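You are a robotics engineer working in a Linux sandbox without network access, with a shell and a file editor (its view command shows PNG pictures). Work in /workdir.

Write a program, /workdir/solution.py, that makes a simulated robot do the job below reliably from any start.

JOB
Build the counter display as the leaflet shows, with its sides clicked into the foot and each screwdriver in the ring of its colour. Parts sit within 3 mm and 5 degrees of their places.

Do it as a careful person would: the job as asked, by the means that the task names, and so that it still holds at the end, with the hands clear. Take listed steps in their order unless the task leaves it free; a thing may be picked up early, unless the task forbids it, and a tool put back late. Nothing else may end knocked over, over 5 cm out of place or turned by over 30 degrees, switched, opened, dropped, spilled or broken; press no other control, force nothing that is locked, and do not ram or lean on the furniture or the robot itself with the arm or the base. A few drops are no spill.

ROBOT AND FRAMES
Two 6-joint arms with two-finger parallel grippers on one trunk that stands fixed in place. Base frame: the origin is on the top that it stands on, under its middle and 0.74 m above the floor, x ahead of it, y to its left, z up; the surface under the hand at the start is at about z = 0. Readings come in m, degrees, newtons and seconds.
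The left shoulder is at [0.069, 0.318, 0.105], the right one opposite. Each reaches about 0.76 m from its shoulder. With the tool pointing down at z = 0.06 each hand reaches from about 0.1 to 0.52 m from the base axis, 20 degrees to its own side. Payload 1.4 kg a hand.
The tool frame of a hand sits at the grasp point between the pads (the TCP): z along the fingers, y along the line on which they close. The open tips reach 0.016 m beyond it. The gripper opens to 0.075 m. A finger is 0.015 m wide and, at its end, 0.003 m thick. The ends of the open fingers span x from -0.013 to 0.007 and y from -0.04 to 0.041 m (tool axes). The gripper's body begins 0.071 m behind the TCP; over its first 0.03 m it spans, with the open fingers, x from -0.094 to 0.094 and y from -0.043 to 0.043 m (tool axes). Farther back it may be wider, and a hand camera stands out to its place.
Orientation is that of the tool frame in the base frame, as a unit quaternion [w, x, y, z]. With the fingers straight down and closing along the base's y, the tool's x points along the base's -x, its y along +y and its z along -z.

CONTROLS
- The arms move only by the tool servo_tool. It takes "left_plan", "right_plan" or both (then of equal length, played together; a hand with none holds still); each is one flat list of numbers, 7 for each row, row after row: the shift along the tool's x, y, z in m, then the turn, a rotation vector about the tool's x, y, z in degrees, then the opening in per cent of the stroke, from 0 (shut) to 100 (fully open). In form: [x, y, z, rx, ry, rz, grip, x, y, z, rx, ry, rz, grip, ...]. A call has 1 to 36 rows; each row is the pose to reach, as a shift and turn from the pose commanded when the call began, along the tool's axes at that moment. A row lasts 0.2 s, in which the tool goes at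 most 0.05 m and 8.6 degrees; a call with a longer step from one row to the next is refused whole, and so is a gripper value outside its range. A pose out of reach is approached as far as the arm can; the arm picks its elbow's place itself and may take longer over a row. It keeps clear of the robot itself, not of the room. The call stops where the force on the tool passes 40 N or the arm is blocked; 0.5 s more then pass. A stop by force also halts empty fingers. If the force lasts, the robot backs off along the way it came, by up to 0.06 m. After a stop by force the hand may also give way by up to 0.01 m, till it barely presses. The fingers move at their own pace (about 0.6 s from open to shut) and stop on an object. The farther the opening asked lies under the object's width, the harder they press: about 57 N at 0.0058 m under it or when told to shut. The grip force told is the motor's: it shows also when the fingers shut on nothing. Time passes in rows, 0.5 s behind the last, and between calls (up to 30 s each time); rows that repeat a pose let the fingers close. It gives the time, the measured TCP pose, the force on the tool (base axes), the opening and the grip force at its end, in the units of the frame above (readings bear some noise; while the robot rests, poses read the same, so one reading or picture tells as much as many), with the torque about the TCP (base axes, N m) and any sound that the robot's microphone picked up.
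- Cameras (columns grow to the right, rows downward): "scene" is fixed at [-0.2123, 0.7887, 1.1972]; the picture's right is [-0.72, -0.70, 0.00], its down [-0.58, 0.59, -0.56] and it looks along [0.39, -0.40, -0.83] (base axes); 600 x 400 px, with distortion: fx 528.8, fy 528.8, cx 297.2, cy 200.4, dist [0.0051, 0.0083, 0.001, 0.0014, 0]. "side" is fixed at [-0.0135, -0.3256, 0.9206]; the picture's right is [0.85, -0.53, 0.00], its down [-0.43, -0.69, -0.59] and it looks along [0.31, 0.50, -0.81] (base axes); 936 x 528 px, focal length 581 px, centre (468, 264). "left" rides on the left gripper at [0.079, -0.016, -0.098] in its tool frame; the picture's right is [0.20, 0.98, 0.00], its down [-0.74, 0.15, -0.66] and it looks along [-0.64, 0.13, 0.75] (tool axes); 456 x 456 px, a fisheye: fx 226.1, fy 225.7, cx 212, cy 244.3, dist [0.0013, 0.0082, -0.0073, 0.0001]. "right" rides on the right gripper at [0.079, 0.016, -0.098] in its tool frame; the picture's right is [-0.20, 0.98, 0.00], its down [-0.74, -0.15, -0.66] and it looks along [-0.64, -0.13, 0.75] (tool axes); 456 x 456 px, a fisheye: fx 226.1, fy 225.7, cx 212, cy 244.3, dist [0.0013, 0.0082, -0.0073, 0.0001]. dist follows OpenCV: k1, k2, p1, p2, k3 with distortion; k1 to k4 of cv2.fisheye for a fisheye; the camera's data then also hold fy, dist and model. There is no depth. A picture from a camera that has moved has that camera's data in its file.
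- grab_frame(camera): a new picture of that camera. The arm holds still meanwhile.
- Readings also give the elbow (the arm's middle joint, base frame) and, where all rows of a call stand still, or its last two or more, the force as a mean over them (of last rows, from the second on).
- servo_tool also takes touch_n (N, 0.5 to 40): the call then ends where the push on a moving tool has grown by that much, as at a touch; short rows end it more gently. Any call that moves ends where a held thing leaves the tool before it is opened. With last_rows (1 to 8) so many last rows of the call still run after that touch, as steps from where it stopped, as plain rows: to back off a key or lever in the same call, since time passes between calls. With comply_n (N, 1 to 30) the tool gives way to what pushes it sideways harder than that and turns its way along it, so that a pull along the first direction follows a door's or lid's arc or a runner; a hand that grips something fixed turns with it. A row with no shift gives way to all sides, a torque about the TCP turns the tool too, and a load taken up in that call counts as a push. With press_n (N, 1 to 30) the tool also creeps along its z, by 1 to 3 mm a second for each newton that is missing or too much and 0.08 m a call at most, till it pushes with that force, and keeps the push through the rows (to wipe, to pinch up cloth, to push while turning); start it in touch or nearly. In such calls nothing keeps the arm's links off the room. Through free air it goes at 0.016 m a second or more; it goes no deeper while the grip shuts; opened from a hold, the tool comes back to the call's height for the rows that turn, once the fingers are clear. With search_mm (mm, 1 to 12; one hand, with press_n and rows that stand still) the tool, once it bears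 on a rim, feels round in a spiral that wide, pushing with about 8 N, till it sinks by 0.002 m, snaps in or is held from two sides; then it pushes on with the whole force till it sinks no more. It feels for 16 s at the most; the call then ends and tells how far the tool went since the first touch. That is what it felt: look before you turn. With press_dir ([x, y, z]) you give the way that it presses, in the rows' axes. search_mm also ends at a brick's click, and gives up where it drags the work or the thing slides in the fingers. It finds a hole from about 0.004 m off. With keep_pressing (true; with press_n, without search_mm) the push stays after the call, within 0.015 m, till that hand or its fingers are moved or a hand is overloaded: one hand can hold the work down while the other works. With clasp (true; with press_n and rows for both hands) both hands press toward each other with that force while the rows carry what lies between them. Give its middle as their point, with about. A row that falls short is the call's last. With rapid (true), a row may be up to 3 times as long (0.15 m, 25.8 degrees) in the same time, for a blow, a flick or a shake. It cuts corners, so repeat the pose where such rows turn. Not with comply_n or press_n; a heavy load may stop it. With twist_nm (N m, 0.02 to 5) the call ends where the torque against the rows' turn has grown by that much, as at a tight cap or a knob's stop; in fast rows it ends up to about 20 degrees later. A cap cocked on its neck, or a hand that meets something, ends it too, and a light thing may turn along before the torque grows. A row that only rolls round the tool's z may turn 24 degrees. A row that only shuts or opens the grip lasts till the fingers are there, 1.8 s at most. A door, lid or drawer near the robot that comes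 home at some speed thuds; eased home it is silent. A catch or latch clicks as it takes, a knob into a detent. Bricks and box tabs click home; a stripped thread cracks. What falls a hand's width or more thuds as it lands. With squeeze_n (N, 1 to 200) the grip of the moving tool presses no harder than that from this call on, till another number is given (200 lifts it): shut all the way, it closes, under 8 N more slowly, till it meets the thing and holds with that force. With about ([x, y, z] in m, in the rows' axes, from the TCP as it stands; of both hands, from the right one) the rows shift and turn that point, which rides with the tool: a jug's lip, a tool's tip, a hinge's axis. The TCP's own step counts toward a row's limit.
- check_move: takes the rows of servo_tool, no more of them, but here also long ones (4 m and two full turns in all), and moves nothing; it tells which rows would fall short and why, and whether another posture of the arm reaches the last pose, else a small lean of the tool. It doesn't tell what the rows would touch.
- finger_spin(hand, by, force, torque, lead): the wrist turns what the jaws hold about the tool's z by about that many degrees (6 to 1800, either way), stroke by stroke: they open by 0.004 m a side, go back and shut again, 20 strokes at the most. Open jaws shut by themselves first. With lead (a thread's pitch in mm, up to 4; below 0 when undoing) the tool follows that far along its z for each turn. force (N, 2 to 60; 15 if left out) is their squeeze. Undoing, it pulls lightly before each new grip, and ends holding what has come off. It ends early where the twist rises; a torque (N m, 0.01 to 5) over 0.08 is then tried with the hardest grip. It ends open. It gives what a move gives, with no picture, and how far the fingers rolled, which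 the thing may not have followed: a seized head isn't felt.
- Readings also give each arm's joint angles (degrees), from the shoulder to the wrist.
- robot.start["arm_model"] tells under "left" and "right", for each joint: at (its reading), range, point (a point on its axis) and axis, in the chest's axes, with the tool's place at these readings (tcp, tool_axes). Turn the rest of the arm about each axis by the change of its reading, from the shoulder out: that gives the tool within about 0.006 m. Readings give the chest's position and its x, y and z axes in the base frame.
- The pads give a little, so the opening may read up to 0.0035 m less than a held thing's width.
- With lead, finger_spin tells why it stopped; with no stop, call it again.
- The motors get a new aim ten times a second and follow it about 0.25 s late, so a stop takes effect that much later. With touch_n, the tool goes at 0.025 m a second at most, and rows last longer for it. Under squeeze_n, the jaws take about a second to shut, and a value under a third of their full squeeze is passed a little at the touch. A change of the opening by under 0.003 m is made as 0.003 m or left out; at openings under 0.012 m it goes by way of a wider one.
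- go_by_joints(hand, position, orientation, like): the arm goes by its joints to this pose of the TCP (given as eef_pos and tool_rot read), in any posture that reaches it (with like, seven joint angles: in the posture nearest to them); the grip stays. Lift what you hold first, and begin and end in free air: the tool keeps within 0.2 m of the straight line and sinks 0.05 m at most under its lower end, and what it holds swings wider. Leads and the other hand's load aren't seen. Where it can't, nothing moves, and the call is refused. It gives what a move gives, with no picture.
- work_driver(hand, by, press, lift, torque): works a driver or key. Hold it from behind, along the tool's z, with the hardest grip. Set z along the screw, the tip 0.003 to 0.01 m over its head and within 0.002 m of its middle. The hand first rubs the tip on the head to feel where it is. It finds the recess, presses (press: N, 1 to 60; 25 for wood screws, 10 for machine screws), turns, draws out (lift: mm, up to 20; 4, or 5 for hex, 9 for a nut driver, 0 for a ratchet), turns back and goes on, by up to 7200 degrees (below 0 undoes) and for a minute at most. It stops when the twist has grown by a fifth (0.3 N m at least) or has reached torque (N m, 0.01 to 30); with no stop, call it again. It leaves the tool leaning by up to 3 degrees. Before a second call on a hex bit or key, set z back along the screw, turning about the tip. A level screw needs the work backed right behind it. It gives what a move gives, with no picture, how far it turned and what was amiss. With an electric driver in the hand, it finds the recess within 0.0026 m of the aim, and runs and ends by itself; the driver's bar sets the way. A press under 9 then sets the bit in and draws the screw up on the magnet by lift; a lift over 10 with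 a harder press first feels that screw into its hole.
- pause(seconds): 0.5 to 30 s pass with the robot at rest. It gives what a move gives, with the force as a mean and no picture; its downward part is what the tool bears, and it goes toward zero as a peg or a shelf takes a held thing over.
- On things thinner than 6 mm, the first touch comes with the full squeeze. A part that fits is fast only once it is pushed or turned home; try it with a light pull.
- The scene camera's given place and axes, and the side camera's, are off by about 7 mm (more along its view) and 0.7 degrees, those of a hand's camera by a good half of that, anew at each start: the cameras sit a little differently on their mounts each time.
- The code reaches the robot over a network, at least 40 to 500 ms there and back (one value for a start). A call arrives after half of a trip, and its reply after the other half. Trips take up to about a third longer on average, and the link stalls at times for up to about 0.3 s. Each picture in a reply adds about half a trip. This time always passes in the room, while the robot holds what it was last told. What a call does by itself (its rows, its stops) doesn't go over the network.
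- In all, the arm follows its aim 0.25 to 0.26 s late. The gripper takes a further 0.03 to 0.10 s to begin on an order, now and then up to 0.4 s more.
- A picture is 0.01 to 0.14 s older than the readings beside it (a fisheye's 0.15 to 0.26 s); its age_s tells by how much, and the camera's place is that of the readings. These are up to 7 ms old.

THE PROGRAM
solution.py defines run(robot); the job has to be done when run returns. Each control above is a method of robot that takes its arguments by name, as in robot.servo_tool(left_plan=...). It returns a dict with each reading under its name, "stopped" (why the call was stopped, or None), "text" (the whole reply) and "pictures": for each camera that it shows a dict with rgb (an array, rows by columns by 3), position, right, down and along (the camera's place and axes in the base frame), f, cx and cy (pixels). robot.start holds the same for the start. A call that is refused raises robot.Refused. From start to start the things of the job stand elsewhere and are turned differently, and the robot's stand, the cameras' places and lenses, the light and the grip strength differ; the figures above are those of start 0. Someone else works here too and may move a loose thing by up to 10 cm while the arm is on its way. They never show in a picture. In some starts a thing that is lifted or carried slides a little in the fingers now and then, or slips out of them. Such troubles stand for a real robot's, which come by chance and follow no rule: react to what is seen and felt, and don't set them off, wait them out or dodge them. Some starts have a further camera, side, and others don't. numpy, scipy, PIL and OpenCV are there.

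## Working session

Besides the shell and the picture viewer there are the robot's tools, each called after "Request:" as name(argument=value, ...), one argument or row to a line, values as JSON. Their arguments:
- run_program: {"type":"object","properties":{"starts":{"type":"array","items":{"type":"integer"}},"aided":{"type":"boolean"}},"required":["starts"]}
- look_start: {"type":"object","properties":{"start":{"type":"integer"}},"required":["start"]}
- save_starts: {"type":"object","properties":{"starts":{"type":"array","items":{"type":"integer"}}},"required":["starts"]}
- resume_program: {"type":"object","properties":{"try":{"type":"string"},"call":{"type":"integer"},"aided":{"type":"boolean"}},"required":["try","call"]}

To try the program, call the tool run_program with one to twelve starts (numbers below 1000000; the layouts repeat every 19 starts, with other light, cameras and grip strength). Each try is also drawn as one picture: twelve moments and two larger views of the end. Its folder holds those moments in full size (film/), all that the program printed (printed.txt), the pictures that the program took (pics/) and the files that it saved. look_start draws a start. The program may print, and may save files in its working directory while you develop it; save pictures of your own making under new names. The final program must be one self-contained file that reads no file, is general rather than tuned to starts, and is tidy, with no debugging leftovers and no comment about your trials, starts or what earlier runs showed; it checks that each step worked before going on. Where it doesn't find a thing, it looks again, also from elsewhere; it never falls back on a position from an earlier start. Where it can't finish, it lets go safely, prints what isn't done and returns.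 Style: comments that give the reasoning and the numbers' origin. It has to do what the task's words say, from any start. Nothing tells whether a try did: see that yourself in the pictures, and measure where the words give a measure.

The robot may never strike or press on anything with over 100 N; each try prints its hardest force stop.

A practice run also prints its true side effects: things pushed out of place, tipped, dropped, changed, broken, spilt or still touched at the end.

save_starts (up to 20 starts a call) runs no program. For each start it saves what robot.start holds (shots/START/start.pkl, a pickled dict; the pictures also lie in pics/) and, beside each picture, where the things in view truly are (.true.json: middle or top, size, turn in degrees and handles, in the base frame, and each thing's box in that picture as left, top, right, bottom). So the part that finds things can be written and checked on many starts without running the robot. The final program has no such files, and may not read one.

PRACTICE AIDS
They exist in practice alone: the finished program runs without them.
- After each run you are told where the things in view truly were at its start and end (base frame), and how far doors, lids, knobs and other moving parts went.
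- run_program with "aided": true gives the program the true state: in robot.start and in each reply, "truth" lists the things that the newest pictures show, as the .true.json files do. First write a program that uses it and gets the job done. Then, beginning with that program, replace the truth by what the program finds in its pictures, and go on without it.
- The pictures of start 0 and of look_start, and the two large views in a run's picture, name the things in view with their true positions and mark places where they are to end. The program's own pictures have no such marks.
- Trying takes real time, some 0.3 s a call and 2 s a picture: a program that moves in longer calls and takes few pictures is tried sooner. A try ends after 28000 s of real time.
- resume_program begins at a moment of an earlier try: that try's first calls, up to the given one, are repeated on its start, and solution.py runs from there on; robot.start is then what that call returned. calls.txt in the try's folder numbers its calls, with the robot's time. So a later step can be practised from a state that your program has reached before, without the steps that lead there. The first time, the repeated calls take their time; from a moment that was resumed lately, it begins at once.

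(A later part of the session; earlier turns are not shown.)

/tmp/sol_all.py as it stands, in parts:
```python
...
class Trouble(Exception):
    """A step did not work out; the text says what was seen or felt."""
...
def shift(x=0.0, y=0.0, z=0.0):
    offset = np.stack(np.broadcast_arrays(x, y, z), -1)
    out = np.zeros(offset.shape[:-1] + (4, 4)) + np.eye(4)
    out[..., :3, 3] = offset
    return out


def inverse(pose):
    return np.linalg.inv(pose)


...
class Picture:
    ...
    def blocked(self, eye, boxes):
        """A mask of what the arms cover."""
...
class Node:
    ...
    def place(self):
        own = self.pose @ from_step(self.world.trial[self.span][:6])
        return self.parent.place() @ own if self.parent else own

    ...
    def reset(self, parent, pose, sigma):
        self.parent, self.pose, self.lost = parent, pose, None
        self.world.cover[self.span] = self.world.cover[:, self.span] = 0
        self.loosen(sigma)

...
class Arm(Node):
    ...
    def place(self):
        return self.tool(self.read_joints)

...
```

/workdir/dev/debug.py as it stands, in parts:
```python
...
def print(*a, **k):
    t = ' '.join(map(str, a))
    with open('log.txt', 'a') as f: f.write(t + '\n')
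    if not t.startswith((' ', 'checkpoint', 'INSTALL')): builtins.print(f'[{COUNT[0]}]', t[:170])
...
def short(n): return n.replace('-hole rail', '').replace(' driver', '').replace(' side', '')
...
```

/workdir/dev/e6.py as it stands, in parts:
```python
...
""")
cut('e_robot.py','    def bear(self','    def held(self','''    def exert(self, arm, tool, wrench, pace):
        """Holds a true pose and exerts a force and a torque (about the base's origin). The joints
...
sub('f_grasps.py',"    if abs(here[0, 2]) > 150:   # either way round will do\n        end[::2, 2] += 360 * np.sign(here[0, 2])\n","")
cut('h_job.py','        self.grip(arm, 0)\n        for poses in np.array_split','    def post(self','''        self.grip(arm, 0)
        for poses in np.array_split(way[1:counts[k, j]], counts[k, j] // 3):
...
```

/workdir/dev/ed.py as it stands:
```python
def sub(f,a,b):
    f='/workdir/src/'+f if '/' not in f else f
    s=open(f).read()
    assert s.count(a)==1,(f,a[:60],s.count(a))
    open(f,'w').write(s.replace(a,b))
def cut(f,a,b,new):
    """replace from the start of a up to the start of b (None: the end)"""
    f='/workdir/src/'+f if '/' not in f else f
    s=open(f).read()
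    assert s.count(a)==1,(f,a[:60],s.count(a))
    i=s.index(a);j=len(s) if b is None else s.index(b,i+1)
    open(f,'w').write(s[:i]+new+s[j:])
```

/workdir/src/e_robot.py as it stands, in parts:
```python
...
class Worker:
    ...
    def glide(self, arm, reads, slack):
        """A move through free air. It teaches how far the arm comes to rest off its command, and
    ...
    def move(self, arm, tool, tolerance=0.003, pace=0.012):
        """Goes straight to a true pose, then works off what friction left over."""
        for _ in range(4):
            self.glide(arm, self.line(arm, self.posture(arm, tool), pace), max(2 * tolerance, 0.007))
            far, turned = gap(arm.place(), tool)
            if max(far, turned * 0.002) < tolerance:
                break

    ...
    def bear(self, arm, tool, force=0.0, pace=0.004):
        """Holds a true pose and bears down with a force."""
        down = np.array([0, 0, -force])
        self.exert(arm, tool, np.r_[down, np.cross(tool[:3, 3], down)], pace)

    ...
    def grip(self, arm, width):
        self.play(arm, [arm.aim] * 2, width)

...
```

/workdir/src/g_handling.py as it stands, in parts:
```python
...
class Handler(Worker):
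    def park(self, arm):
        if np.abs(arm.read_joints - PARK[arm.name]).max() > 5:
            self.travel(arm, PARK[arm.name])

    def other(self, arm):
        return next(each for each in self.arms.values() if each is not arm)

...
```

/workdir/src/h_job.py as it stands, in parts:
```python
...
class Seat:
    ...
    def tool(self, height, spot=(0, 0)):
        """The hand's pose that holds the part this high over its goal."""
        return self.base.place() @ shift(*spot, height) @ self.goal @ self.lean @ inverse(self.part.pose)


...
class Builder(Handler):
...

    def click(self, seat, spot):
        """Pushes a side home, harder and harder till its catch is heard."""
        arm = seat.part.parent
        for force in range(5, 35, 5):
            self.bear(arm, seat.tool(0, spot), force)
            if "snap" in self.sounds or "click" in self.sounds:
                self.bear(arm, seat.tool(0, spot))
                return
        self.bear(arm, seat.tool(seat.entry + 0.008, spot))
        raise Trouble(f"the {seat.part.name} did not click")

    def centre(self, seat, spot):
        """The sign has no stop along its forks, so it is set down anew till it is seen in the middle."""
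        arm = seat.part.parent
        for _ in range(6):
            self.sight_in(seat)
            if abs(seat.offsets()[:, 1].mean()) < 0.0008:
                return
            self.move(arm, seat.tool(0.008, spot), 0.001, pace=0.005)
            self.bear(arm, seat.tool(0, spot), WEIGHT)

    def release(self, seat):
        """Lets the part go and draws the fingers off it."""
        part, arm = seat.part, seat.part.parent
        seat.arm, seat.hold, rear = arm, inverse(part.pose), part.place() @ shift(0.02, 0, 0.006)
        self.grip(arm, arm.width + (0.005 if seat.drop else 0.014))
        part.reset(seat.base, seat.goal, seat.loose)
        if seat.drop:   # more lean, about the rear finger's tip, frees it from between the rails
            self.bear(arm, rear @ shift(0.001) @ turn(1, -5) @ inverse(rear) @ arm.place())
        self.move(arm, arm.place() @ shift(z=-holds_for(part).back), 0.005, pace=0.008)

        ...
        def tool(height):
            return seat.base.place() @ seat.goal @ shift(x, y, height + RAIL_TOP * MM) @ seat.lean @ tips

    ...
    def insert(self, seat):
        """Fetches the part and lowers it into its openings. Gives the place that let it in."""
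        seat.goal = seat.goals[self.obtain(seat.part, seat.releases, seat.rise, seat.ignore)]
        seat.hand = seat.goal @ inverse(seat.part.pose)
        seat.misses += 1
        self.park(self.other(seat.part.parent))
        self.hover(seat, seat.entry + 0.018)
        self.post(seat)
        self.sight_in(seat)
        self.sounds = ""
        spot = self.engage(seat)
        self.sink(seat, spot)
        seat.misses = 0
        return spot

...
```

```bash
cd /workdir; cat src/b_shapes.py | sed -n 1,270p
```

```text
# ---------------------------------------------------------------------------------------------
# Shapes, in mm. Outer sizes are the parts' own; details were measured in rectified close-ups.
# ---------------------------------------------------------------------------------------------

PURPLE, WOOD, RED, BLUE, YELLOW, GREEN, ORANGE, STEEL, BLACK, PAPER = range(10)
# Kinds of edge: between two faces, round a dark opening, between two colours on one face, and one
# that is always seen against the background.
RIM, OPENING, PRINT, OUTLINE = range(4)


class Shape:
    """What the cameras and the planner know of a thing."""

    def __init__(self):
        self.edges = np.zeros((0, 14))   # point, tangent, the normals of both faces, colour, kind
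        self.probes = np.zeros((0, 5))   # point, colour, +1 where that colour must be and -1 where not
        self.boxes = np.zeros((0, 2, 3))  # middle, half size
        self.shrink = 0.6 * MM           # the boxes hide the thing's own edges only this far inside
        self.proof = 0.7                 # the share of its edges that a picture must bear out
        self.stances = [(np.eye(4), spread(0.1, 0.05))]   # how it may rest, and how exactly

    def edge(self, a, b, normal, other, colour, kind=RIM, spacing=4.0):
        """Samples along a straight edge. For an opening or a print, `other` points away from the colour."""
        a, b = np.asarray(a, float), np.asarray(b, float)
        length = np.linalg.norm(b - a)
        count = max(1, int(length / spacing))
        points = a + np.outer(np.linspace(0, 1, count + 2)[1:-1], b - a)
        rest = np.r_[(b - a) / length, unit(np.asarray(normal, float)), unit(np.asarray(other, float)), colour, kind]
        self.edges = np.vstack([self.edges, np.c_[points * MM, np.tile(rest, (count, 1))]])

    def outline(self, corners, normal, colour, kind, spacing=4.0, hole=False):
        """A closed line on a face, anticlockwise about its normal; the colour lies outside a hole."""
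        corners = np.asarray(corners, float)
        for a, b in zip(corners, np.roll(corners, -1, 0)):
            self.edge(a, b, normal, np.cross(b - a, normal) * (-1 if hole else 1), colour, kind, spacing)

    def prism(self, corners, depth, colour, spacing=4.0):
        """A flat part: corners of one face, anticlockwise about `depth`, which leads to the other."""
        corners, depth = np.asarray(corners, float), np.asarray(depth, float)
        outward = unit(np.cross(np.roll(corners, -1, 0) - corners, depth))
        for k, (a, b) in enumerate(zip(corners, np.roll(corners, -1, 0))):
            if np.linalg.norm(b - a) > 4:
                self.edge(a, b, -depth, outward[k], colour, spacing=spacing)
                self.edge(a + depth, b + depth, depth, outward[k], colour, spacing=spacing)
            if np.cross(outward[k - 1], outward[k]) @ depth > 0:
                self.edge(a, a + depth, outward[k - 1], outward[k], colour, spacing=min(spacing, 3.0))

    def loft(self, profile, sides, colour, spacing=3.0):
        """A faceted round part about z from (z, radius) pairs, with corners on the y axis."""
        angles = np.radians(90 + 360 * np.arange(sides) / sides)
        spokes = np.c_[np.cos(angles), np.sin(angles), np.zeros(sides)]
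        rings = [spokes * radius + [0, 0, z] for z, radius in profile]
        for low, high in zip(rings, rings[1:]):
            faces = np.cross(np.roll(low, -1, 0) - low, high - low)
            for k in range(sides):
                self.edge(low[k], high[k], faces[k - 1], faces[k], colour, spacing=spacing)
        return rings

    def box(self, low, high):
        low, high = np.array(low) * MM, np.array(high) * MM
        self.boxes = np.concatenate([self.boxes, [[(low + high) / 2, np.abs(high - low) / 2]]])

    def probe(self, x, y, z, colour, sign=1):
        points = np.stack(grid(x, y, z), -1) * MM
        self.probes = np.vstack([self.probes, np.c_[points, np.tile([colour, sign], (len(points), 1))]])

    def skin(self, spacing=0.012):
        """Points all over the boxes, for the planner."""
        out = []
        for middle, half in self.boxes:
            axes = [np.linspace(-h, h, int(2 * h / spacing) + 2) for h in half]
            points = np.stack(grid(*axes), -1)
            out.append(middle + points[(np.abs(points) > half - 1e-6).sum(1) >= 2])
        return np.vstack(out)


def rectangle(half_x, half_y, z, y=0.0):
    return [(-half_x, y - half_y, z), (half_x, y - half_y, z), (half_x, y + half_y, z), (-half_x, y + half_y, z)]


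def circle(radius, y, z, sides):
    """A polygon whose sides touch the circle at their middles, where the samples lie."""
    angles = np.linspace(0, 2 * np.pi, sides, endpoint=False)
    radius = radius / np.cos(np.pi / sides)
    return np.c_[radius * np.cos(angles), y + radius * np.sin(angles), np.full(sides, z)]


def board(half_x, half_y, height, colour, spacing):
    shape = Shape()
    shape.prism(rectangle(half_x, half_y, 0), (0, 0, height), colour, spacing)
    shape.box((-half_x, -half_y, 0), (half_x, half_y, height))
    return shape


# The display's axes: x to its back, y to the left as seen from the front, z up.
SIDE_Y, FOOT_TOP, RAIL_TOP, REST_TOP = 110, 26, 14, 25
TAB_DEPTH, TENON_HEIGHT, POST_TOP, FORK_X, FORK_BOTTOM = 19, 16, 170, 51, 136
STEPS = {"three-hole rail": (12, 96), "two-hole rail": (-38, 48)}   # tenon's x, step's height on the side
# Ring colours and their y, as in the leaflet's view from above.
RINGS = {"three-hole rail": {RED: 72, BLUE: 0, YELLOW: -72}, "two-hole rail": {GREEN: 38, ORANGE: -38}}
DRIVERS = {"yellow driver": YELLOW, "blue driver": BLUE, "red driver": RED,   # in the leaflet's order
           "orange driver": ORANGE, "green driver": GREEN}
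# The rest's slots, as the poses of what stands in them.
IN_REST = {"first side": shift(-0.04, 0.07, REST_TOP * MM), "second side": shift(-0.04, 0, REST_TOP * MM),
           "sign": shift(0, -0.07, 0.005) @ turn(2, 90)}


def foot_shape():
    shape = board(66, 130, FOOT_TOP, PURPLE, 5)
    for y in (-SIDE_Y, SIDE_Y):
        shape.outline(rectangle(35.3, 4.9, FOOT_TOP, y), (0, 0, 1), PURPLE, OPENING, 2.5, hole=True)
    shape.probe(np.linspace(-58, 58, 5), [-123, -90, -45, 0, 45, 90, 123], FOOT_TOP, PURPLE)
    shape.probe([-80, 80], np.linspace(-120, 120, 7), FOOT_TOP / 2, PURPLE, -1)
    shape.probe(np.linspace(-55, 55, 4), [-144, 144], FOOT_TOP / 2, PURPLE, -1)
    return shape


def rail_shape(rings):
    shape = board(20, 128, RAIL_TOP, WOOD, 4)
    for y in (-SIDE_Y, SIDE_Y):
        shape.outline(rectangle(10.3, 4.9, RAIL_TOP, y), (0, 0, 1), WOOD, OPENING, 2.5, hole=True)
    for colour, y in rings.items():
        shape.outline(circle(18, y, RAIL_TOP, 28), (0, 0, 1), colour, PRINT)
        shape.outline(circle(5.5, y, RAIL_TOP, 8), (0, 0, 1), colour, PRINT, hole=True)
        shape.probe([-9, 9], [y - 9, y + 9], RAIL_TOP, colour)
        shape.probe([-12, 12], y, RAIL_TOP, colour)
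        shape.probe(0, [y - 12, y + 12], RAIL_TOP, colour)
        shape.probe([-12, 12], [y - 25, y + 25], RAIL_TOP, WOOD)
    shape.probe([-14, 14], [-122, -100, 100, 122], RAIL_TOP, WOOD)
    shape.probe([-32, 32], np.linspace(-120, 120, 7), RAIL_TOP / 2, WOOD, -1)
    shape.probe(0, [-140, 140], RAIL_TOP / 2, WOOD, -1)
    return shape


def side_shape():
    """The origin lies midway between the shoulders that sit on the foot."""
    def tenon(x, z):
        top = z + TENON_HEIGHT
        return [(x - 10, z), (x - 10, top - 2), (x - 8, top), (x + 8, top), (x + 10, top - 2), (x + 10, z)]

    profile = [(-62, 0), (-62, 48), *tenon(*STEPS["two-hole rail"]), (-14, 48), (-14, 96),
               *tenon(*STEPS["three-hole rail"]), (40, 96), (40, POST_TOP), (46, POST_TOP), (48, POST_TOP - 3),
               (48, FORK_BOTTOM), (54, FORK_BOTTOM), (54, POST_TOP - 3), (56, POST_TOP), (62, POST_TOP), (62, 0),
               (35, 0), (35, 3 - TAB_DEPTH), (32, -TAB_DEPTH), (-32, -TAB_DEPTH), (-35, 3 - TAB_DEPTH), (-35, 0)]
    shape = Shape()
    shape.stances = [(shift(z=REST_TOP * MM), spread(0.7, (2.5, 0.5, 0)))]   # it can lean in its slot
    shape.prism([(x, -4.5, z) for x, z in profile], (0, 9, 0), WOOD, 3.5)
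    for x0, x1, z0, z1 in [(-35, 35, -TAB_DEPTH, 0), (-62, 62, 0, 48), (-14, 62, 48, 96), (-48, -28, 48, 64),
                           (2, 22, 96, 112), (40, 62, 96, POST_TOP)]:
        shape.box((x0, -4.5, z0), (x1, 4.5, z1))
    shape.probe([-56, -30, 0, 30, 56], 0, [8, 40], WOOD)
    shape.probe([-7, 25, 56], 0, [65, 90], WOOD)
    shape.probe([46, 56], 0, [110, 130], WOOD)
    shape.probe([44, 58], 0, [150, 165], WOOD)
    shape.probe(-38, 0, 57, WOOD)
    shape.probe(12, 0, 105, WOOD)
    for x, z in [(-72, 35), (-60, 62), (-38, 78), (-26, 90), (-10, 110), (12, 126), (28, 140), (28, 165),
                 (51, 182), (73, 165), (73, 130), (73, 95), (73, 60)]:
        shape.probe(x, 0, z, WOOD, -1)
    return shape


def sign_shape():
    """The origin lies at the middle of the lower edge. Both faces bear the same print."""
    shape = board(2.5, 130, 110, PURPLE, 5)
    shape.stances = [(shift(z=5 * MM), spread(0.7, (0.3, 2.5, 0)))]
    shape.probe(0, np.linspace(-118, 118, 7), [22, 98], PURPLE)
    shape.probe(0, [-118, 118], [47, 72], PURPLE)
    shape.probe(0, np.linspace(-118, 118, 7), 120, PURPLE, -1)
    shape.probe(0, [-140, 140], [30, 60, 95], PURPLE, -1)
    return shape


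def rest_shape():
    shape = board(138, 88, REST_TOP, WOOD, 6)
    shape.probe(np.linspace(-128, 128, 6), [-40, 35, 80], REST_TOP, WOOD)
    shape.probe([-152, 152], np.linspace(-75, 75, 4), 12, WOOD, -1)
    shape.probe(np.linspace(-120, 120, 5), [-102, 102], 12, WOOD, -1)
    return shape


def driver_shape(colour, stubby):
    """z runs from the handle's front face toward its butt; lying on a flat, x is up."""
    butt, shaft, blade, radius = (56, 40, 13, 3.0) if stubby else (100, 100, 12, 2.75)
    handle = [(0, 9.2), (0.06 * butt, 14.4), (0.12 * butt, 14.4), (0.3 * butt, 11), (0.52 * butt, 14.4), (butt - 7, 14.4)]
    shape = Shape()
    shape.shaft, shape.butt, shape.shrink = shaft * MM, butt * MM, 5 * MM
    shape.stances = [(shift(z=12.5 * MM) @ turn(1, -90), spread(0.3, (2, 0.5, 0)))]
    rings = shape.loft(handle, 6, colour)
    for k in range(6):
        for ring, inner, kind in ((rings[0], rings[1], RIM), (rings[-1], rings[-2], PRINT)):
            along = ring[k] - ring[k - 1]
            face = np.cross(along, (inner[k] - ring[k]) * (1 if kind == RIM else -1))
            shape.edge(ring[k - 1], ring[k], face, (0, 0, -1 if kind == RIM else 1), colour, kind, 3)
    shape.loft([(blade - shaft, radius), (0, radius)], 12, STEEL, 4)
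    shape.loft([(1 - shaft, radius - 0.8), (blade - shaft, radius - 0.4)], 12, BLACK, 2)
    shape.box((-12.5, -14.4, 0), (12.5, 14.4, butt))
    shape.box((-radius, -radius, -shaft), (radius, radius, 0))
    for z in np.linspace(6, butt - 13, 6):
        shape.probe(0, [-7, 7], z, colour)
        shape.probe(0, [-22, 22], z, colour, -1)
    shape.probe(0, [-7, 7], [-14, butt + 8], colour, -1)
    return shape


LEAFLET_LEAN = 26.8   # an A3 sheet (297 mm) that stands 265 mm high


def leaflet_shape():
    """The origin lies at the middle of the lower edge, z up the sheet, x into it."""
    shape = Shape()
    shape.outline([(0, 210, 1), (0, -210, 1), (0, -210, 297), (0, 210, 297)], (-1, 0, 0), PAPER, PRINT, 8)
    shape.stances = [(turn(1, LEAFLET_LEAN), spread(1, (0.2, 1, 0)))]
    shape.proof = 0.45   # it hardly stands out from the wall
    shape.box((0, -210, 0), (3, 210, 297))
    shape.probe(0, [-195, -10, 20, 195], [8, 40, 80], PAPER)
    shape.probe(0, np.linspace(-190, 190, 7), -14, PAPER, -1)
    shape.probe(0, [-224, 224], [10, 40], PAPER, -1)
    shape.probe(0, np.linspace(-155, -45, 5), 76, PURPLE)
    shape.probe(0, [-150, -50], 30, WOOD)
    shape.probe(0, np.linspace(-155, -45, 5), [7, 105], PURPLE, -1)
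    return shape


def finger_shape(width):
    """The outlines of both fingers in the tool's axes, measured in the hand cameras' pictures."""
    corners = np.array([(-53.6, 2.5, -40.4), (-17.8, 0.06, -0.85), (-4.2, 0, 14.4), (7, 0, 14.3),
                        (6.8, 2.76, 13.9), (7.2, 7.3, -13.1), (7.3, 22.4, -49.5)])
    outward = [(0, -1, 0), (0, -1, 0), (0, -1, 1), (0, 0, 1), (0, 1, 0), (0, 1, 0)]
    shape = Shape()
    for mirror in ([1, 1, 1], [1, -1, 1]):
        line = (corners + [0, width / MM / 2, 0]) * mirror
        for a, b, away in zip(line, line[1:], outward):
            shape.edge(a, b, (0, 0, 0), np.multiply(away, mirror), BLACK, OUTLINE, 3)
    return shape


def arm_boxes(width):
    """What hides things from a camera: boxes round each link of link_poses."""
    turret, upper, fore, wrist, tool = [Shape() for _ in range(5)]
    turret.box((-45, -45, -105), (55, 45, 35))
    upper.box((-38, -45, -30), (38, 45, 300))
    fore.box((-35, -40, -35), (275, 40, 95))
    wrist.box((-35, -35, -105), (105, 35, 35))
    tool.box((-95, -57, -92), (8, 57, -60))
    tool.box((-95, -32, -210), (-10, 32, -92))
    for side in (-1, 1):
        for back, thick, low, high in [(-18, 6, 0, 16), (-32, 9, -15, 0), (-46, 16, -30, -15),
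                                       (-60, 22, -45, -30), (-88, 28, -62, -45)]:
            tool.box((back, side * width / MM / 2, low), (8.5, side * (width / MM / 2 + thick), high))
    return [link.boxes for link in (turret, upper, fore, wrist, tool)]


def arm_spheres(width):
    """Spheres (middle and radius, m) that fill the upper arm, forearm, wrist and hand."""
    upper = [(0, 0, z, 42) for z in (150, 210, 264)]
    fore = [(40, 0, 40, 38), *((x, 0, 60, 34) for x in (90, 130, 170, 210, 245))]
    wrist = [(0, 0, -40, 30), (0, 0, -74, 32), (45, 0, -74, 32), (75, 0, -74, 32)]
    hand = [(x, y, -82, 15) for x in (-80, -56, -32, -8) for y in (-30, -10, 10, 30)]
    hand += [(-44, 0, z, 30) for z in (-110, -135, -160)] + [(-80, 0, -103, 20)]
    hand += [(x, 0, -126, 13) for x in (0, 20, 40, 60)]
    for side in (-1, 1):
        for z, back, thick in [(13.5, -6, 4), (7, -12, 4.5), (0, -18, 5.2), (-8, -25, 6.6), (-17, -33, 9),
                               (-27, -42, 13), (-39, -53, 18), (-52, -70, 23), (-63, -94, 22)]:
            hand += [(x, side * (width / MM + thick) / 2, z, thick / 2)
                     for x in np.linspace(back + thick / 2, 7.5 - thick / 2, 4)]
    return [np.array(spheres) * MM for spheres in (upper, fore, wrist, hand)]
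```

```bash
cd /workdir; for d in runs/0[2-4]*_start*; do [ -f $d/log.txt ] && awk -v d=$d '/PICK .* side/{h=$4; z=$0; sub(/.* z \[/,"",z); z=substr(z,1,18)} /bear \(/{b=$2} /call .* snap/{print b, h}' $d/log.txt; done | sort | uniq -c; grep -l "blocked" runs/0[2-4]*/log.txt; grep -l "did not click" runs/0*/log.txt; for d in runs/0[3-4]*_start*; do [ -f $d/log.txt ] && awk -v d=$d '/PICK .* side/{h=$0} /bear \(/{b=$2} /call .* snap/{if (b!="(10,)") print d, b, h, $0}' $d/log.txt; done | cut -c1-200 | head -40
```

```text
    112 (10,) left
     55 (10,) right
      6 (15,) left
runs/046_start90/log.txt
runs/030_start31 (15,)  PICK second side left at [20.  0. 96.] z [ 0.34  0.   -0.94] x [-0.94  0.   -0.34]    call 99 None snap F [0.2, 0.3, 17.4] w 0.0083
runs/032_start16 (15,)  PICK first side left at [ 3.  0. 88.] z [ 0.5   0.   -0.87] x [-0.87  0.   -0.5 ]    call 65 None snap F [0.8, -0.4, 19.5] w 0.0083
runs/032_start50 (15,)  PICK second side left at [20.  0. 96.] z [ 0.42  0.   -0.91] x [-0.91  0.   -0.42]    call 112 None snap F [-2.1, 0.9, 17.2] w 0.0084
runs/037_start50 (15,)  PICK first side left at [20.  0. 96.] z [ 0.42  0.   -0.91] x [-0.91  0.   -0.42]    call 66 None snap F [-0.1, -0.5, 17.9] w 0.0084
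runs/041_start69 (15,)  PICK first side left at [12.  0. 96.] z [ 0.34  0.   -0.94] x [-0.94  0.   -0.34]    call 63 None snap F [0.4, -1.4, 18.6] w 0.0084
runs/046_start90 (15,)  PICK first side left at [ 3.  0. 80.] z [ 0.77  0.   -0.64] x [-0.64  0.   -0.77]    call 64 stopped in row 11 (left hand): the arm was blocked; the commanded pose is now the m
```

```bash
cd /workdir; cat dev/debug.py; sed -n 1,140p src/f_grasps.py
```

```text
# ---- development only ----
import pickle, time, sys
np.set_printoptions(precision=2, suppress=True, linewidth=200)
import builtins
def print(*a, **k):
    t = ' '.join(map(str, a))
    with open('log.txt', 'a') as f: f.write(t + '\n')
    if not t.startswith((' ', 'checkpoint', 'INSTALL')): builtins.print(f'[{COUNT[0]}]', t[:170])
def mmdeg(T): return to_step(T) * [1e3, 1e3, 1e3, 57.3, 57.3, 57.3]
def draw(picture, sights, scale=2, gamma=.8):
    im = (255 * (picture.data['rgb'] / 255.) ** gamma).astype('uint8')[..., ::-1]
    im = cv2.resize(im, None, fx=scale, fy=scale, interpolation=cv2.INTER_CUBIC)
    eye = picture.camera.place()
    for s in sights:
        px, _ = s.project(eye)
        ok = (np.abs(((s.found - px) * s.normals).sum(1)) < 1.2) & (s.clear > .2)
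        for p, o in zip(px, ok):
            q = ((p + .5) * scale - 1).round().astype(int)
            if 0 <= q[0] < im.shape[1] - 1 and 0 <= q[1] < im.shape[0] - 1: im[q[1]:q[1] + 2, q[0]:q[0] + 2] = (0, 255, 0) if o else (0, 0, 255)
    return im
def short(n): return n.replace('-hole rail', '').replace(' driver', '').replace(' side', '')
_look, _snap, _play = Worker.look, Worker.snap, Worker.play
COUNT = [0, 0]
def snap(self, name):
    COUNT[1] += 1
    return _snap(self, name)
def look(self, name, picture=None):
    picture = picture or self.snap(name)
    before = picture.camera.place(); saved = self.world.save()
    out = _look(self, name, picture)
    COUNT[0] += 1
    print(f'  look {COUNT[0]} {name} c{COUNT[1]} t{LAST[0]["time"]:.0f}', mmdeg(inverse(before) @ picture.camera.place()).round(1),
          ' '.join(f'{short(t.name)}:{s.support:.2f}/{s.worth.sum():.0f}' for t, s in out[1].items()), flush=True)
    if SAVE:
        cv2.imwrite(f'look{COUNT[0]:03d}.jpg', draw(picture, out[1].values()), [cv2.IMWRITE_JPEG_QUALITY, 88])
        plain = ([{k: (('node', self.world.nodes.index(v)) if isinstance(v, Node) else v) for k, v in d.items() if k not in ('world', 'shape', 'tried')} for d in saved[0]], saved[1].astype('float32'))
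        pickle.dump((name, picture.data, plain), open(f'look{COUNT[0]:03d}.pkl', 'wb'))
    return out
LAST = [{'time': 0}]
class Spy:
    def __init__(s, robot): s.robot, s.start, s.Refused = robot, robot.start, robot.Refused
    def grab_frame(s, **k): return s.robot.grab_frame(**k)
    def servo_tool(s, **k):
        COUNT[1] += 1
        r = LAST[0] = s.robot.servo_tool(**k); h = list(k)[0][:-5]
        if r['stopped'] or r.get('heard'): print('   call', COUNT[1], r['stopped'], r.get('heard'), 'F', r[h + '_force'], 'w', r[h + '_width'])
        return r
_init = Worker.__init__
def init(self, robot):
    if hasattr(robot, 'Refused'): pickle.dump(dict(robot.start), open('start.pkl', 'wb'))
    _init(self, Spy(robot) if hasattr(robot, 'Refused') else robot)
Worker.__init__ = init
def force(arm): return np.array(LAST[0][arm.name + '_force'])
_find = World.find
def find(self, picture, thing, low, high, mark=0):
    out = _find(self, picture, thing, low, high, mark)
    if out > mark: print('     found', short(thing.name), round(out, 2), (thing.place()[:3, 3] * 1e3).round())
    return out
World.find = find
Worker.look, Worker.snap = look, snap
SAVE = True
def show(self):
    for t in self.things.values():
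        if t.pose is None: print('  ', t.name, 'MISSING'); continue
        p = t.place(); J = adjoint(inverse(p)) @ t.slope(); sd = np.sqrt(np.diag(J @ self.world.cover @ J.T)) * [1e3, 1e3, 1e3, 57, 57, 57]
        print('  ', short(t.name), (p[:3, 3] * 1e3).round(0), round(float(heading(-p[:3, 2] if t.name in DRIVERS else p[:3, 0]))), sd.round(1))
    for a in self.arms.values(): print('  ', a.name, np.degrees(a.errors[:12]), a.errors[12:] * [1e3, 1e3, 1e3, 57, 57, 57])
def checkpoint(self, name):
    saved = self.world.save()
    plain = ([{k: (('node', self.world.nodes.index(v)) if isinstance(v, Node) else v) for k, v in d.items() if k not in ('world', 'shape', 'tried')} for d in saved[0]], saved[1])
    pickle.dump((plain, self.grips, self.world.breadth), open(name + '.ck', 'wb')); print('checkpoint', name, 'call', COUNT[1], 'time', LAST[0]['time'])
def revive(world, plain):
    world.restore(([{k: (world.nodes[v[1]] if isinstance(v, tuple) and v[0] == 'node' else v) for k, v in d.items()} for d in plain[0]], plain[1].astype(float)))
def resume(cls, robot, run, name):
    import glob
    d = sorted(glob.glob(f'/workdir/runs/{run}*'), key=len)[0]
    class R: pass
    r = R(); r.start = pickle.load(open(f'{d}/start.pkl', 'rb'))
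    self = cls(r); self.robot = Spy(robot); pickle.dump(r.start, open('start.pkl', 'wb'))
    plain, self.grips, self.world.breadth = pickle.load(open(f'{d}/{name}.ck', 'rb')); revive(self.world, plain)
    return self
def wrapm(cls, name, before=None, after=None):
    old = getattr(cls, name)
    def new(self, *a, **k):
        if before: before(self, *a)
        out = old(self, *a, **k)
        if after: after(self, out, *a)
        return out
    new.__name__ = name; setattr(cls, name, new)
def holdtext(h): return f'at {(h[:3,3]*1e3).round(0)} z {h[:3,2]} x {h[:3,0]}'
wrapm(Planner, 'pick', None, lambda s, o: print(' PICK', s.thing.name, o[0].name, holdtext(o[1])))
wrapm(Planner, 'meeting', None, lambda s, o, *a: print(' MEET', o[0].round(), holdtext(o[1])))
wrapm(Handler, 'lay_down', lambda s, t, sp, h: print(' LAY', t.name, sp[:3, 3]))
wrapm(Handler, 'search', lambda s, t: print(' SEARCH', t.name))
def _cl(s, o, arm, t, hold, holds): s.hold0 = hold; print('   clamp w', arm.width, mmdeg(t.pose @ hold).round(1))
wrapm(Handler, 'clamp', None, _cl)
wrapm(Handler, 'inspect', None, lambda s, o, arm, *a: print('     in hand w', arm.width, mmdeg(s.held(arm).pose @ getattr(s, 'hold0', inverse(s.held(arm).pose))).round(1)))
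wrapm(World, 'refit', None, lambda s, o, S, *a: o and print('     refit', S[0].thing.name))
SEAT = [None]
def seattext(): return str((SEAT[0].offsets() * 1e3).ravel().round(1)) + ' rot ' + str(mmdeg(inverse(SEAT[0].goal) @ inverse(SEAT[0].base.place()) @ SEAT[0].part.place())[3:].round(1))
wrapm(Builder, 'insert', lambda s, seat: SEAT.__setitem__(0, seat))
def _in(s, seat): SEAT[0] = seat; print('INSTALL', seat.part.name, 't', LAST[0]['time'], 'call', COUNT[1])
def _done(s, o, seat): print(' DONE', seat.part.name, seattext()); checkpoint(s, short(seat.part.name))
wrapm(Builder, 'install', _in, _done)
wrapm(Worker, 'bear', None, lambda s, o, arm, tool, *f: SEAT[0] and SEAT[0].part.pose is not None and print('     bear', f, seattext(), 'F', force(arm)))
wrapm(Builder, 'face_front', None, lambda s, o: (show(s), checkpoint(s, 'front')))
wrapm(Builder, 'post', None, lambda s, o, seat: checkpoint(s, short(seat.part.name) + '_above'))
wrapm(Builder, 'sight_in', None, lambda s, o, seat: print('     seen', seattext()))
wrapm(Builder, 'confirm', None, lambda s, o, seat, *a: print('     confirm', seattext()))
wrapm(Builder, 'press', lambda s, *a: print(' PRESS', a[1]))
wrapm(Builder, 'review', lambda s: print(' REVIEW'))
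wrapm(Builder, 'release', lambda s, seat: checkpoint(s, short(seat.part.name) + '_in'))
wrapm(World, 'find_near', None, lambda s, o, p, t, *a: o and t.name == 'foot' and print(' FOOT MOVED'))
wrapm(Builder, 'slide', lambda s, way: print(' SLIDE', [(*(p[:2,3]*1e3).round().tolist(), round(heading(p[:3,0]))) for p in way[[0,3,-4,-1]]]), lambda s, o, way: print(' SLID', s.things['foot'].place()[:2,3]*1e3, heading(s.things['foot'].place()[:3,0])))
wrapm(Handler, 'examine', None, lambda s, o, arms, t, *a: t.name == 'foot' and print('     foot', t.place()[:2,3]*1e3, heading(t.place()[:3,0]).round(1), 'w', arms[0].width))
wrapm(Builder, 'drag', None, lambda s, o, arm, pose, hold: print('     drag', mmdeg(inverse(pose) @ arm.place() @ inverse(hold)).round(1), round(s.friction, 1), force(arm)))
wrapm(Builder, 'outlook', None, lambda s, o, *a: print(' OUTLOOK', round(o, 2)))
wrapm(Builder, 'set_foot', None, lambda s, o: checkpoint(s, 'foot'))

_glide = Worker.glide
def glide(self, arm, reads, slack):
    far, turned = gap(np.array([arm.aim, *reads[:-1]]), np.array(reads)); way = np.maximum(far, 0.003 * turned).sum()
    q0, aim0, rec = arm.read_joints, arm.aim, []
    def spy(a, r, *b, **k):
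        _play(self, a, r, *b, **k); rec.append((arm.read, arm.read_joints, force(arm)))
    self.play = spy
    try: _glide(self, arm, reads, slack)
    finally:
        del self.play
        if rec:
            with open('glide.txt', 'a') as f:
                f.write(' '.join(f'{v:.2f}' for v in [COUNT[1], arm.name == 'right', way * 1e3, slack * 1e3, len(rec) - 1, *((rec[0][0] - reads[-1])[:3, 3] * 1e3), *q0, *solve_joints(arm.base, aim0)[0], *solve_joints(arm.base, reads[-1])[0], *rec[0][1], *rec[0][2]]) + '\n')
Worker.glide = glide
# ---------------------------------------------------------------------------------------------
# Ways to hold each part, and the choice among them
# ---------------------------------------------------------------------------------------------

TIP_REACH, TIP_FRONT = 0.016, 0.007   # the fingers' ends in the tool's z and x
LENS = (0.079, 0, -0.098)             # the hand's camera in the tool's axes
LET_GO = 0.011                        # so much wider than a thing the fingers open to lay it down
GOOD = 0.35   # a rating (see Space.rate) that leaves room for the errors of a real grip
BUILD_X, BUILD_HEADING = 0.33, -4   # the foot's x and heading at which the arms reach all of the display best


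class Holds:
    """Tool poses in a thing's axes, each with a cost. `width` is the thing's between the pads,
    `opening` the fingers' on the way in, `lift` how far up it is free, `back` how far the hand
    draws back till the fingers are clear of it."""

    def __init__(self, poses, costs, width, opening, lift, back):
        self.poses, self.costs = poses, costs
        self.width, self.opening, self.lift, self.back = width, opening, lift, back


def tilted(degrees):
    """Fingers down, then tilted toward +x; the camera is on the side of -x."""
    return turn(1, -degrees) @ DOWN


def tip_depth(tilt):
    """How far the fingers' ends lie under the TCP."""
    return TIP_REACH * np.cos(np.radians(tilt)) + TIP_FRONT * np.abs(np.sin(np.radians(tilt)))


def foot_holds():
    """By the 15 mm wall between a slot and the end. 11 mm deep, the finger in the slot is 6 mm thick."""
    end, way, tilt = grid([-1, 1], [0, 180], [-30, -15, 0, 15, 30])
    poses = shift(0, end * 0.1225, 0.015 + tip_depth(tilt)) @ turn(2, way) @ tilted(tilt)
    return Holds(poses, np.abs(tilt) / 100, 0.015, 0.021, 0.0, 0.03)


def side_holds():
    """By the upper step, right over the tab, so that the push for the click goes straight."""
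    x, z, tilt = grid([-0.005, 0.003, 0.012, 0.02], [0.08, 0.088, 0.096], np.arange(10, 56, 5))
    costs = np.abs(tilt - 30) / 60 + np.abs(x) * 10 + (z > 0.09) * 0.15
    return Holds(shift(x, 0, z) @ tilted(tilt), costs, 0.009, 0.032, 0.03, 0.04)


def rail_holds(lower, narrow):
    """Across its width, with the tips just over the table. The lower rail ends 10 mm before the upper
    one, where a finger is 12 to 18 mm thick: it is taken less deep, with the fingers' thick backs raised.
    The narrow holds get into a gap of 10 mm, or take an end that sticks out."""
    y, way, tilt = grid(np.arange(-5 - 2 * narrow, 6 + 2 * narrow) * 0.015, [-90, 90],
                        [-5, 5, 15, 25] if lower else np.arange(-30, 41, 10))
    # Gripped a little toward the camera's far end, both slots are in the picture.
    costs = np.abs(y + 0.015 * np.sign(way)) * 8 + np.abs(tilt) / (40 if lower else 100)
    poses = shift(0, y, (0.006 if lower or narrow else 0.003) + tip_depth(tilt)) @ turn(2, way) @ tilted(tilt)
    return Holds(poses, costs, 0.04, 0.045 if narrow else 0.058, 0.025, 0.025)


def sign_holds():
    """By its upper edge or its ends. Off the middle, its weight twists it in the pads."""
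    y, z, way, tilt = grid(np.arange(-0.11, 0.111, 0.02), [0.058, 0.078, 0.098], [-90, 90], np.arange(-30, 101, 10))
    # The fingers reach at most 45 mm in over an edge, and don't lie along one.
    along = np.sign(way) * np.sin(np.radians(tilt))
    depth = np.minimum((0.11 - z) / np.maximum(np.cos(np.radians(tilt)), 1e-3), (0.13 + y * np.sign(along)) / (np.abs(along) + 1e-3))
    keep = (depth < 0.045) & ((z < 0.09) | (np.abs(tilt) < 75))
    return Holds((shift(0, y, z) @ turn(2, way) @ tilted(tilt))[keep], np.abs(y[keep]) * 3, 0.005, 0.032, 0.042, 0.06)


def astride(shape, places, opening):
    """Tool poses astride a lying driver at these places along it, with the tips 2 mm over the table.
    Beside something tall the hand also leans sideways. Gives each one's place, tilt and lean, too."""
    along, way, tilt, lean = grid(places, [0, 180], [-46, -33, -20, -10, 0, 10, 20, 27, 33, 46], [0, -13, 13, -26, 26])
    height = 0.002 + tip_depth(tilt) * np.cos(np.radians(lean)) + (opening / 2 + 0.002) * np.abs(np.sin(np.radians(lean)))
    lying = (shift(-along, 0, 0.0125) @ turn(0, lean) @ turn(1, -tilt)
             @ up((height - 0.0125) / np.cos(np.radians(tilt))) @ turn(2, way) @ DOWN)
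    return inverse(shape.stances[0][0]) @ lying, along, tilt, lean


def driver_holds(shape):
    """By the handle's thick part, across the corners that stand out as it lies. The steepest tilts
    are for the very end of an arm's reach."""
    poses, along, tilt, lean = astride(shape, [0.031] if shape.butt < 0.08 else [0.055, 0.071], 0.044)
    # The fingers should point toward the tip, so that the hand slopes down when the driver is
    # upright, and the handle should not hide the shaft from the hand's camera.
    eyes = carry(poses, LENS)
    covered = np.clip(0.0125 * eyes[:, 2] / (eyes[:, 0] - 0.0125) / shape.shaft, 0, 1)
    costs = (np.abs(tilt - 23) / 100 + np.abs(along - 0.55 * shape.butt) * 5 + np.abs(lean) / 25 + 0.5 * covered ** 2
             + (np.abs(tilt) > 40) + (np.abs(lean) > 20))
    return Holds(poses, costs, 0.027, 0.044, 0.03, 0.035)


def shaft_holds(shape):
    """For a driver whose handle lies against something: beside the thin shaft there is room for the
    fingers. They stay 2 mm off the handle, and behind the blade."""
    poses, along, tilt, lean = astride(shape, -np.arange(0.014, shape.shaft - 0.012, 0.012)[:4], 0.016)
    spheres = arm_spheres(0.016)[-1]
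    clear = (box_distance(carry(poses, spheres[:, :3]) - shape.boxes[0, 0], shape.boxes[0, 1]) - spheres[:, 3]).min(1) > 0.002
    return Holds(poses[clear], (np.abs(tilt) / 100 + np.abs(lean) / 50 - 5 * along)[clear], 0.0055, 0.016, 0.03, 0.035)


def holds_for(thing, narrow=False):
    if thing.name in DRIVERS:
        return shaft_holds(thing.shape) if narrow else driver_holds(thing.shape)
    if thing.name in RINGS:
        return rail_holds(thing.name == "two-hole rail", narrow)
    return sign_holds() if thing.name == "sign" else side_holds()


def up(height):
    return shift(z=height)


def worth(*ratings):
    """Ratings of the stages of one plan as one number: mostly the worst counts."""
    least = np.minimum.reduce(np.broadcast_arrays(*ratings))
    return np.where(least > 0, least + sum(ratings) / (2 * len(ratings)), -np.inf)


def footprint(thing, levels):
    """Points round a thing that lies on each of these level poses, just clear of what it lies on."""
    outline = np.unique(carry(thing.shape.stances[0][0], thing.shape.skin(0.02))[:, :2].round(4), axis=0)
    return carry(levels, np.c_[outline, np.full(len(outline), 0.013)])


def floor_room(world, points, ignore):
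    """The room round each set of points in a stack, the arms left aside."""
    return Space(world, world.arms["left"], 0, ignore=ignore, others=False).distance(points, np.zeros(points.shape[1]))


def free_spots(world, thing):
    """Level poses on the table where the thing could lie, the nearest first."""
    rng, count = world.rng, 1500
    level = thing.place() @ inverse(thing.shape.stances[0][0])
    here = [*level[:2, 3], heading(level[:3, 0])]
    low, high = [0.095, world.breadth[0], -np.inf], [0.48, world.breadth[1], np.inf]
    rows = np.vstack([np.clip(here + rng.normal(size=(count, 3)) * [0.05, 0.05, 20], low, high),
                      rng.uniform([*low[:2], here[2] - 180], [*high[:2], here[2] + 180], (count, 3))])
    rows = rows[np.argsort(np.linalg.norm((rows - here) * [1, 1, 0.002], axis=1))]
    levels = shift(rows[:, 0], rows[:, 1]) @ turn(2, rows[:, 2])
    return levels[floor_room(world, footprint(thing, levels), [thing]) > 0.012]
```

```bash
cd /workdir; cat > dev/t90.py <<'E'
import numpy as np, glob
np.set_printoptions(precision=1, suppress=True, linewidth=220)
rows=[]
for f in sorted(glob.glob('runs/04[56]*/glide.txt')):
    if 'start90' in f: continue
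    a=np.loadtxt(f); s=int(f.split('start')[1].split('/')[0]); rows.append(np.c_[a, np.full(len(a), s)])
a=np.vstack(rows); way,slack=a[:,2],a[:,3]; short=np.linalg.norm(a[:,5:8],axis=1); lim=slack+np.minimum(.15*way,20)
r=short/lim
print(len(a), np.percentile(r,[50,90,99,99.9,100]))
for k in np.argsort(-r)[:25]:
    print(int(a[k,-1]), int(a[k,0]), 'R' if a[k,1] else 'L', f'way {way[k]:.0f} lim {lim[k]:.1f} short {short[k]:.1f}', a[k,5:8], 'q', a[k,26:32].round(0), 'dq', a[k,26:32]-a[k,20:26], 'F', a[k,32:35])
E
python3 dev/t90.py
```

```text
2833 [0.1 0.3 0.6 0.7 0.9]
98 77 L way 3 lim 7.5 short 7.1 [ 0.2  1.2 -7. ] q [-70.  28.  75.  67. -28. -71.] dq [ 0.   0.5  0.8 -0.5 -0.1 -0.2] F [ 0.2 -2.5  0.8]
91 256 R way 17 lim 12.5 short 10.6 [ 1.7  3.4 -9.9] q [ 50.  23.  70.  18. -32. -13.] dq [ 0.1  1.4 -0.7  0.7  0.2  0.2] F [3.  3.  0.1]
87 499 L way 0 lim 7.1 short 5.6 [-0.7  1.5 -5.3] q [-70. -19. 146. -22. -33.  -6.] dq [-0.1  0.2  0.6 -0.2 -0.2 -0.2] F [ 0.   0.2 -2.5]
93 136 L way 23 lim 15.5 short 10.8 [ -3.3   1.3 -10.2] q [-26.  36.  78.  51.  26.  56.] dq [-0.   0.8  0.9 -0.4 -0.   0. ] F [-0.1 -0.2 -1.6]
99 335 L way 30 lim 16.6 short 11.4 [  0.4  -2.1 -11.2] q [  70.   43.   70.   62.   19. -103.] dq [-0.1  1.4  0.   0.  -0.1 -0. ] F [-0.4  0.5 -1.7]
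89 227 R way 17 lim 12.6 short 8.5 [ 4.2  1.1 -7.3] q [ 44.  26.  64.  26. -44. -15.] dq [-0.2  1.4 -1.1  0.9 -0.1  0.1] F [2.1 2.  1.2]
95 301 R way 6 lim 7.8 short 5.3 [-0.2 -0.2 -5.3] q [ 26.  15.  71.  64. -64. -53.] dq [ 0.1  0.4  0.3  0.4  0.3 -0.3] F [2.6 1.1 1.7]
99 255 R way 60 lim 19.1 short 12.5 [-0.4  2.1 12.3] q [ 44.  43.  77. -43. -51.  11.] dq [ 0.1  0.  -1.3 -0.9 -0.1  0.1] F [ 1.6  2.7 -0.4]
94 48 R way 23 lim 15.5 short 10.1 [-2.1 -1.4 -9.8] q [ 26.  43.  69.  53. -34. -67.] dq [-0.1  0.6  1.  -0.7  0.   0. ] F [ 0.2  0.1 -1.9]
99 313 L way 29 lim 16.4 short 10.7 [-2.3 -3.2 -9.9] q [51. 39. 71. 43. 15. 54.] dq [-0.   0.2  1.5 -0.7 -0.  -0. ] F [-0.1  0.7 -1.7]
97 363 L way 30 lim 16.5 short 10.7 [ -2.1  -0.7 -10.4] q [  71.   33.   85.   54.   21. -111.] dq [ 0.2  1.5 -0.3  0.5 -0.   0.2] F [ 0.3  1.7 -1.7]
88 144 L way 25 lim 15.7 short 10.1 [-2.2 -0.  -9.8] q [  1.  30.  95.  49.  33. -91.] dq [-0.   1.1  0.6 -0.5 -0.1  0.2] F [-0.5 -0.2 -1.7]
93 216 L way 2 lim 7.3 short 4.7 [-0.9  0.7 -4.6] q [ -74.   30.   92.   57.    5. -105.] dq [-0.2  0.8 -0.2  0.2 -0.2 -0.3] F [ 0.9 -0.6 -0.1]
99 381 L way 29 lim 16.4 short 10.3 [-0.9 -2.9 -9.8] q [  72.   28.   93.   52.   18. -110.] dq [0.  1.2 0.3 0.1 0.  0. ] F [-0.7  0.6 -1.7]
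89 417 R way 14 lim 9.1 short 5.7 [-0.7 -0.6 -5.6] q [77. 24. 90.  4. 41. 25.] dq [0.  0.4 0.1 0.6 0.  0.4] F [0.3 2.3 0.3]
93 316 R way 21 lim 13.2 short 7.9 [ 3.8  0.4 -6.9] q [ 33.  22.  58.  45. -53. -28.] dq [-0.3  1.2 -0.6  0.6 -0.2 -0.2] F [6.  3.2 3.4]
89 305 L way 30 lim 16.4 short 9.9 [-3.1 -3.  -8.9] q [ 36.  19. 102.  28.  -2.  24.] dq [-0.1  0.8  0.5  0.3  0.1  0.1] F [ 0.5  1.2 -1.3]
87 145 L way 24 lim 15.5 short 9.3 [-1.5  0.8 -9.2] q [-32.  49.  54.  68.  19.  57.] dq [ 0.   0.8  0.7 -0.5  0.  -0.1] F [-2.6  1.4 -2. ]
96 380 L way 30 lim 16.4 short 9.9 [-2.1 -2.9 -9.2] q [  64.   41.   76.   57.   25. -106.] dq [ 0.1  0.5  1.2 -0.5  0.  -0.2] F [-0.5 -0.8 -1.7]
94 535 L way 0 lim 7.0 short 4.2 [-0.2  1.6  3.8] q [-70.  15.  77.  77. -63. 103.] dq [-0.  -0.2 -0.1  0.1 -0.8 -0.3] F [ 0.   1.7 -1.3]
97 308 R way 62 lim 19.3 short 11.4 [ 0.2  4.3 10.5] q [ 50.  27.  81.  -8. -36.  -6.] dq [ 0.3  0.1 -0.9 -1.3  0.2  0.4] F [ 1.4  3.1 -0.1]
87 408 L way 36 lim 15.3 short 9.0 [ 4.5 -4.3  6.5] q [-47. -31. 134.   8.   1.  -0.] dq [ 0.1  0.5 -0.1 -2.2  0.2 -0. ] F [ 1.2 -0.9  0.7]
99 186 L way 1 lim 7.2 short 4.2 [-0.4  1.2 -4. ] q [-56.  11. 102.  59.  -7. -52.] dq [ 0.1  0.3  0.5 -0.3  0.   0. ] F [ 0.7  0.  -1. ]
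94 67 R way 3 lim 7.4 short 4.3 [-1.3 -0.3 -4.1] q [55. 49. 56. 66. 16. 51.] dq [ 0.1  0.3  0.3 -0.2  0.1 -0. ] F [-0.4  0.7  0.1]
89 244 R way 62 lim 19.3 short 11.2 [ 0.2  3.2 10.7] q [ 39.  15.  84.  17. -50. -18.] dq [ 0.2 -0.1 -1.2 -0.6 -0.2  0.2] F [1.3 2.4 0.9]
```

```bash
cd /workdir; cat > /tmp/e1.py <<'E'
exec(open('dev/ed.py').read())
sub('e_robot.py', "max(2 * tolerance, 0.007))", "max(2 * tolerance, 0.009))")
cut('h_job.py', "    def click(self, seat, spot):", "    def centre(", '''    def click(self, seat, spot):
        """Pushes a side home, harder and harder till its catch is heard. So hard a push may be stopped
        as blocked. That is passed over: to draw back after the click would lift the foot."""
        def push(force):
            with contextlib.suppress(Trouble):
                self.bear(arm, seat.tool(0, spot), force)

        arm = seat.part.parent
        for force in range(5, 35, 5):
            push(force)
            if "snap" in self.sounds or "click" in self.sounds:
                push(0)
                return
        self.bear(arm, seat.tool(seat.entry + 0.008, spot))
        raise Trouble(f"the {seat.part.name} did not click")

''')
sub('h_job.py', '''        seat.arm, seat.hold, rear = arm, inverse(part.pose), part.place() @ shift(0.02, 0, 0.006)
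        self.grip(arm, arm.width + (0.005 if seat.drop else 0.014))
        part.reset(seat.base, seat.goal, seat.loose)
''', '''        rear = part.place() @ shift(0.02, 0, 0.006)
        part.reset(seat.base, seat.goal, seat.loose)
        self.grip(arm, arm.width + (0.005 if seat.drop else 0.014))
''')
sub('h_job.py', '''        seat.hand = seat.goal @ inverse(seat.part.pose)
        seat.misses += 1
        self.park(self.other(seat.part.parent))
''', '''        seat.arm, seat.hold = seat.part.parent, inverse(seat.part.pose)
        seat.misses += 1
        self.park(self.other(seat.arm))
''')
E
cat dev/ed.py; grep -n "seat.hand\|self.hand\b\|seat.hold\|seat.arm" src/*.py
```

```text
def sub(f,a,b):
    f='/workdir/src/'+f if '/' not in f else f
    s=open(f).read()
    assert s.count(a)==1,(f,a[:60],s.count(a))
    open(f,'w').write(s.replace(a,b))
def cut(f,a,b,new):
    """replace from the start of a up to the start of b (None: the end)"""
    f='/workdir/src/'+f if '/' not in f else f
    s=open(f).read()
    assert s.count(a)==1,(f,a[:60],s.count(a))
    i=s.index(a);j=len(s) if b is None else s.index(b,i+1)
    open(f,'w').write(s[:i]+new+s[j:])
src/h_job.py:19:        self.hand = None                   # the hand's pose that was planned for it
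src/h_job.py:202:        seat.goal = seat.goals[gap(seat.goals @ inverse(seat.part.pose), seat.hand)[1].argmin()]
src/h_job.py:262:        seat.arm, seat.hold, rear = arm, inverse(part.pose), part.place() @ shift(0.02, 0, 0.006)
src/h_job.py:274:        tips = shift(*-seat.hold[:3, 3]) @ seat.hold @ shift(z=-TIP_REACH)
src/h_job.py:279:        self.move(seat.arm, tool(0.035))
src/h_job.py:280:        self.grip(seat.arm, 0)
src/h_job.py:281:        self.move(seat.arm, tool(0.02), 0.001, pace=0.006)
src/h_job.py:282:        self.bear(seat.arm, tool(0), force)
src/h_job.py:283:        self.bear(seat.arm, tool(0.035))
src/h_job.py:284:        self.grip(seat.arm, 0.04)
src/h_job.py:292:        for arms in itertools.chain([[seat.arm, self.other(seat.arm)]], elsewhere):
src/h_job.py:311:        seat.hand = seat.goal @ inverse(seat.part.pose)
```

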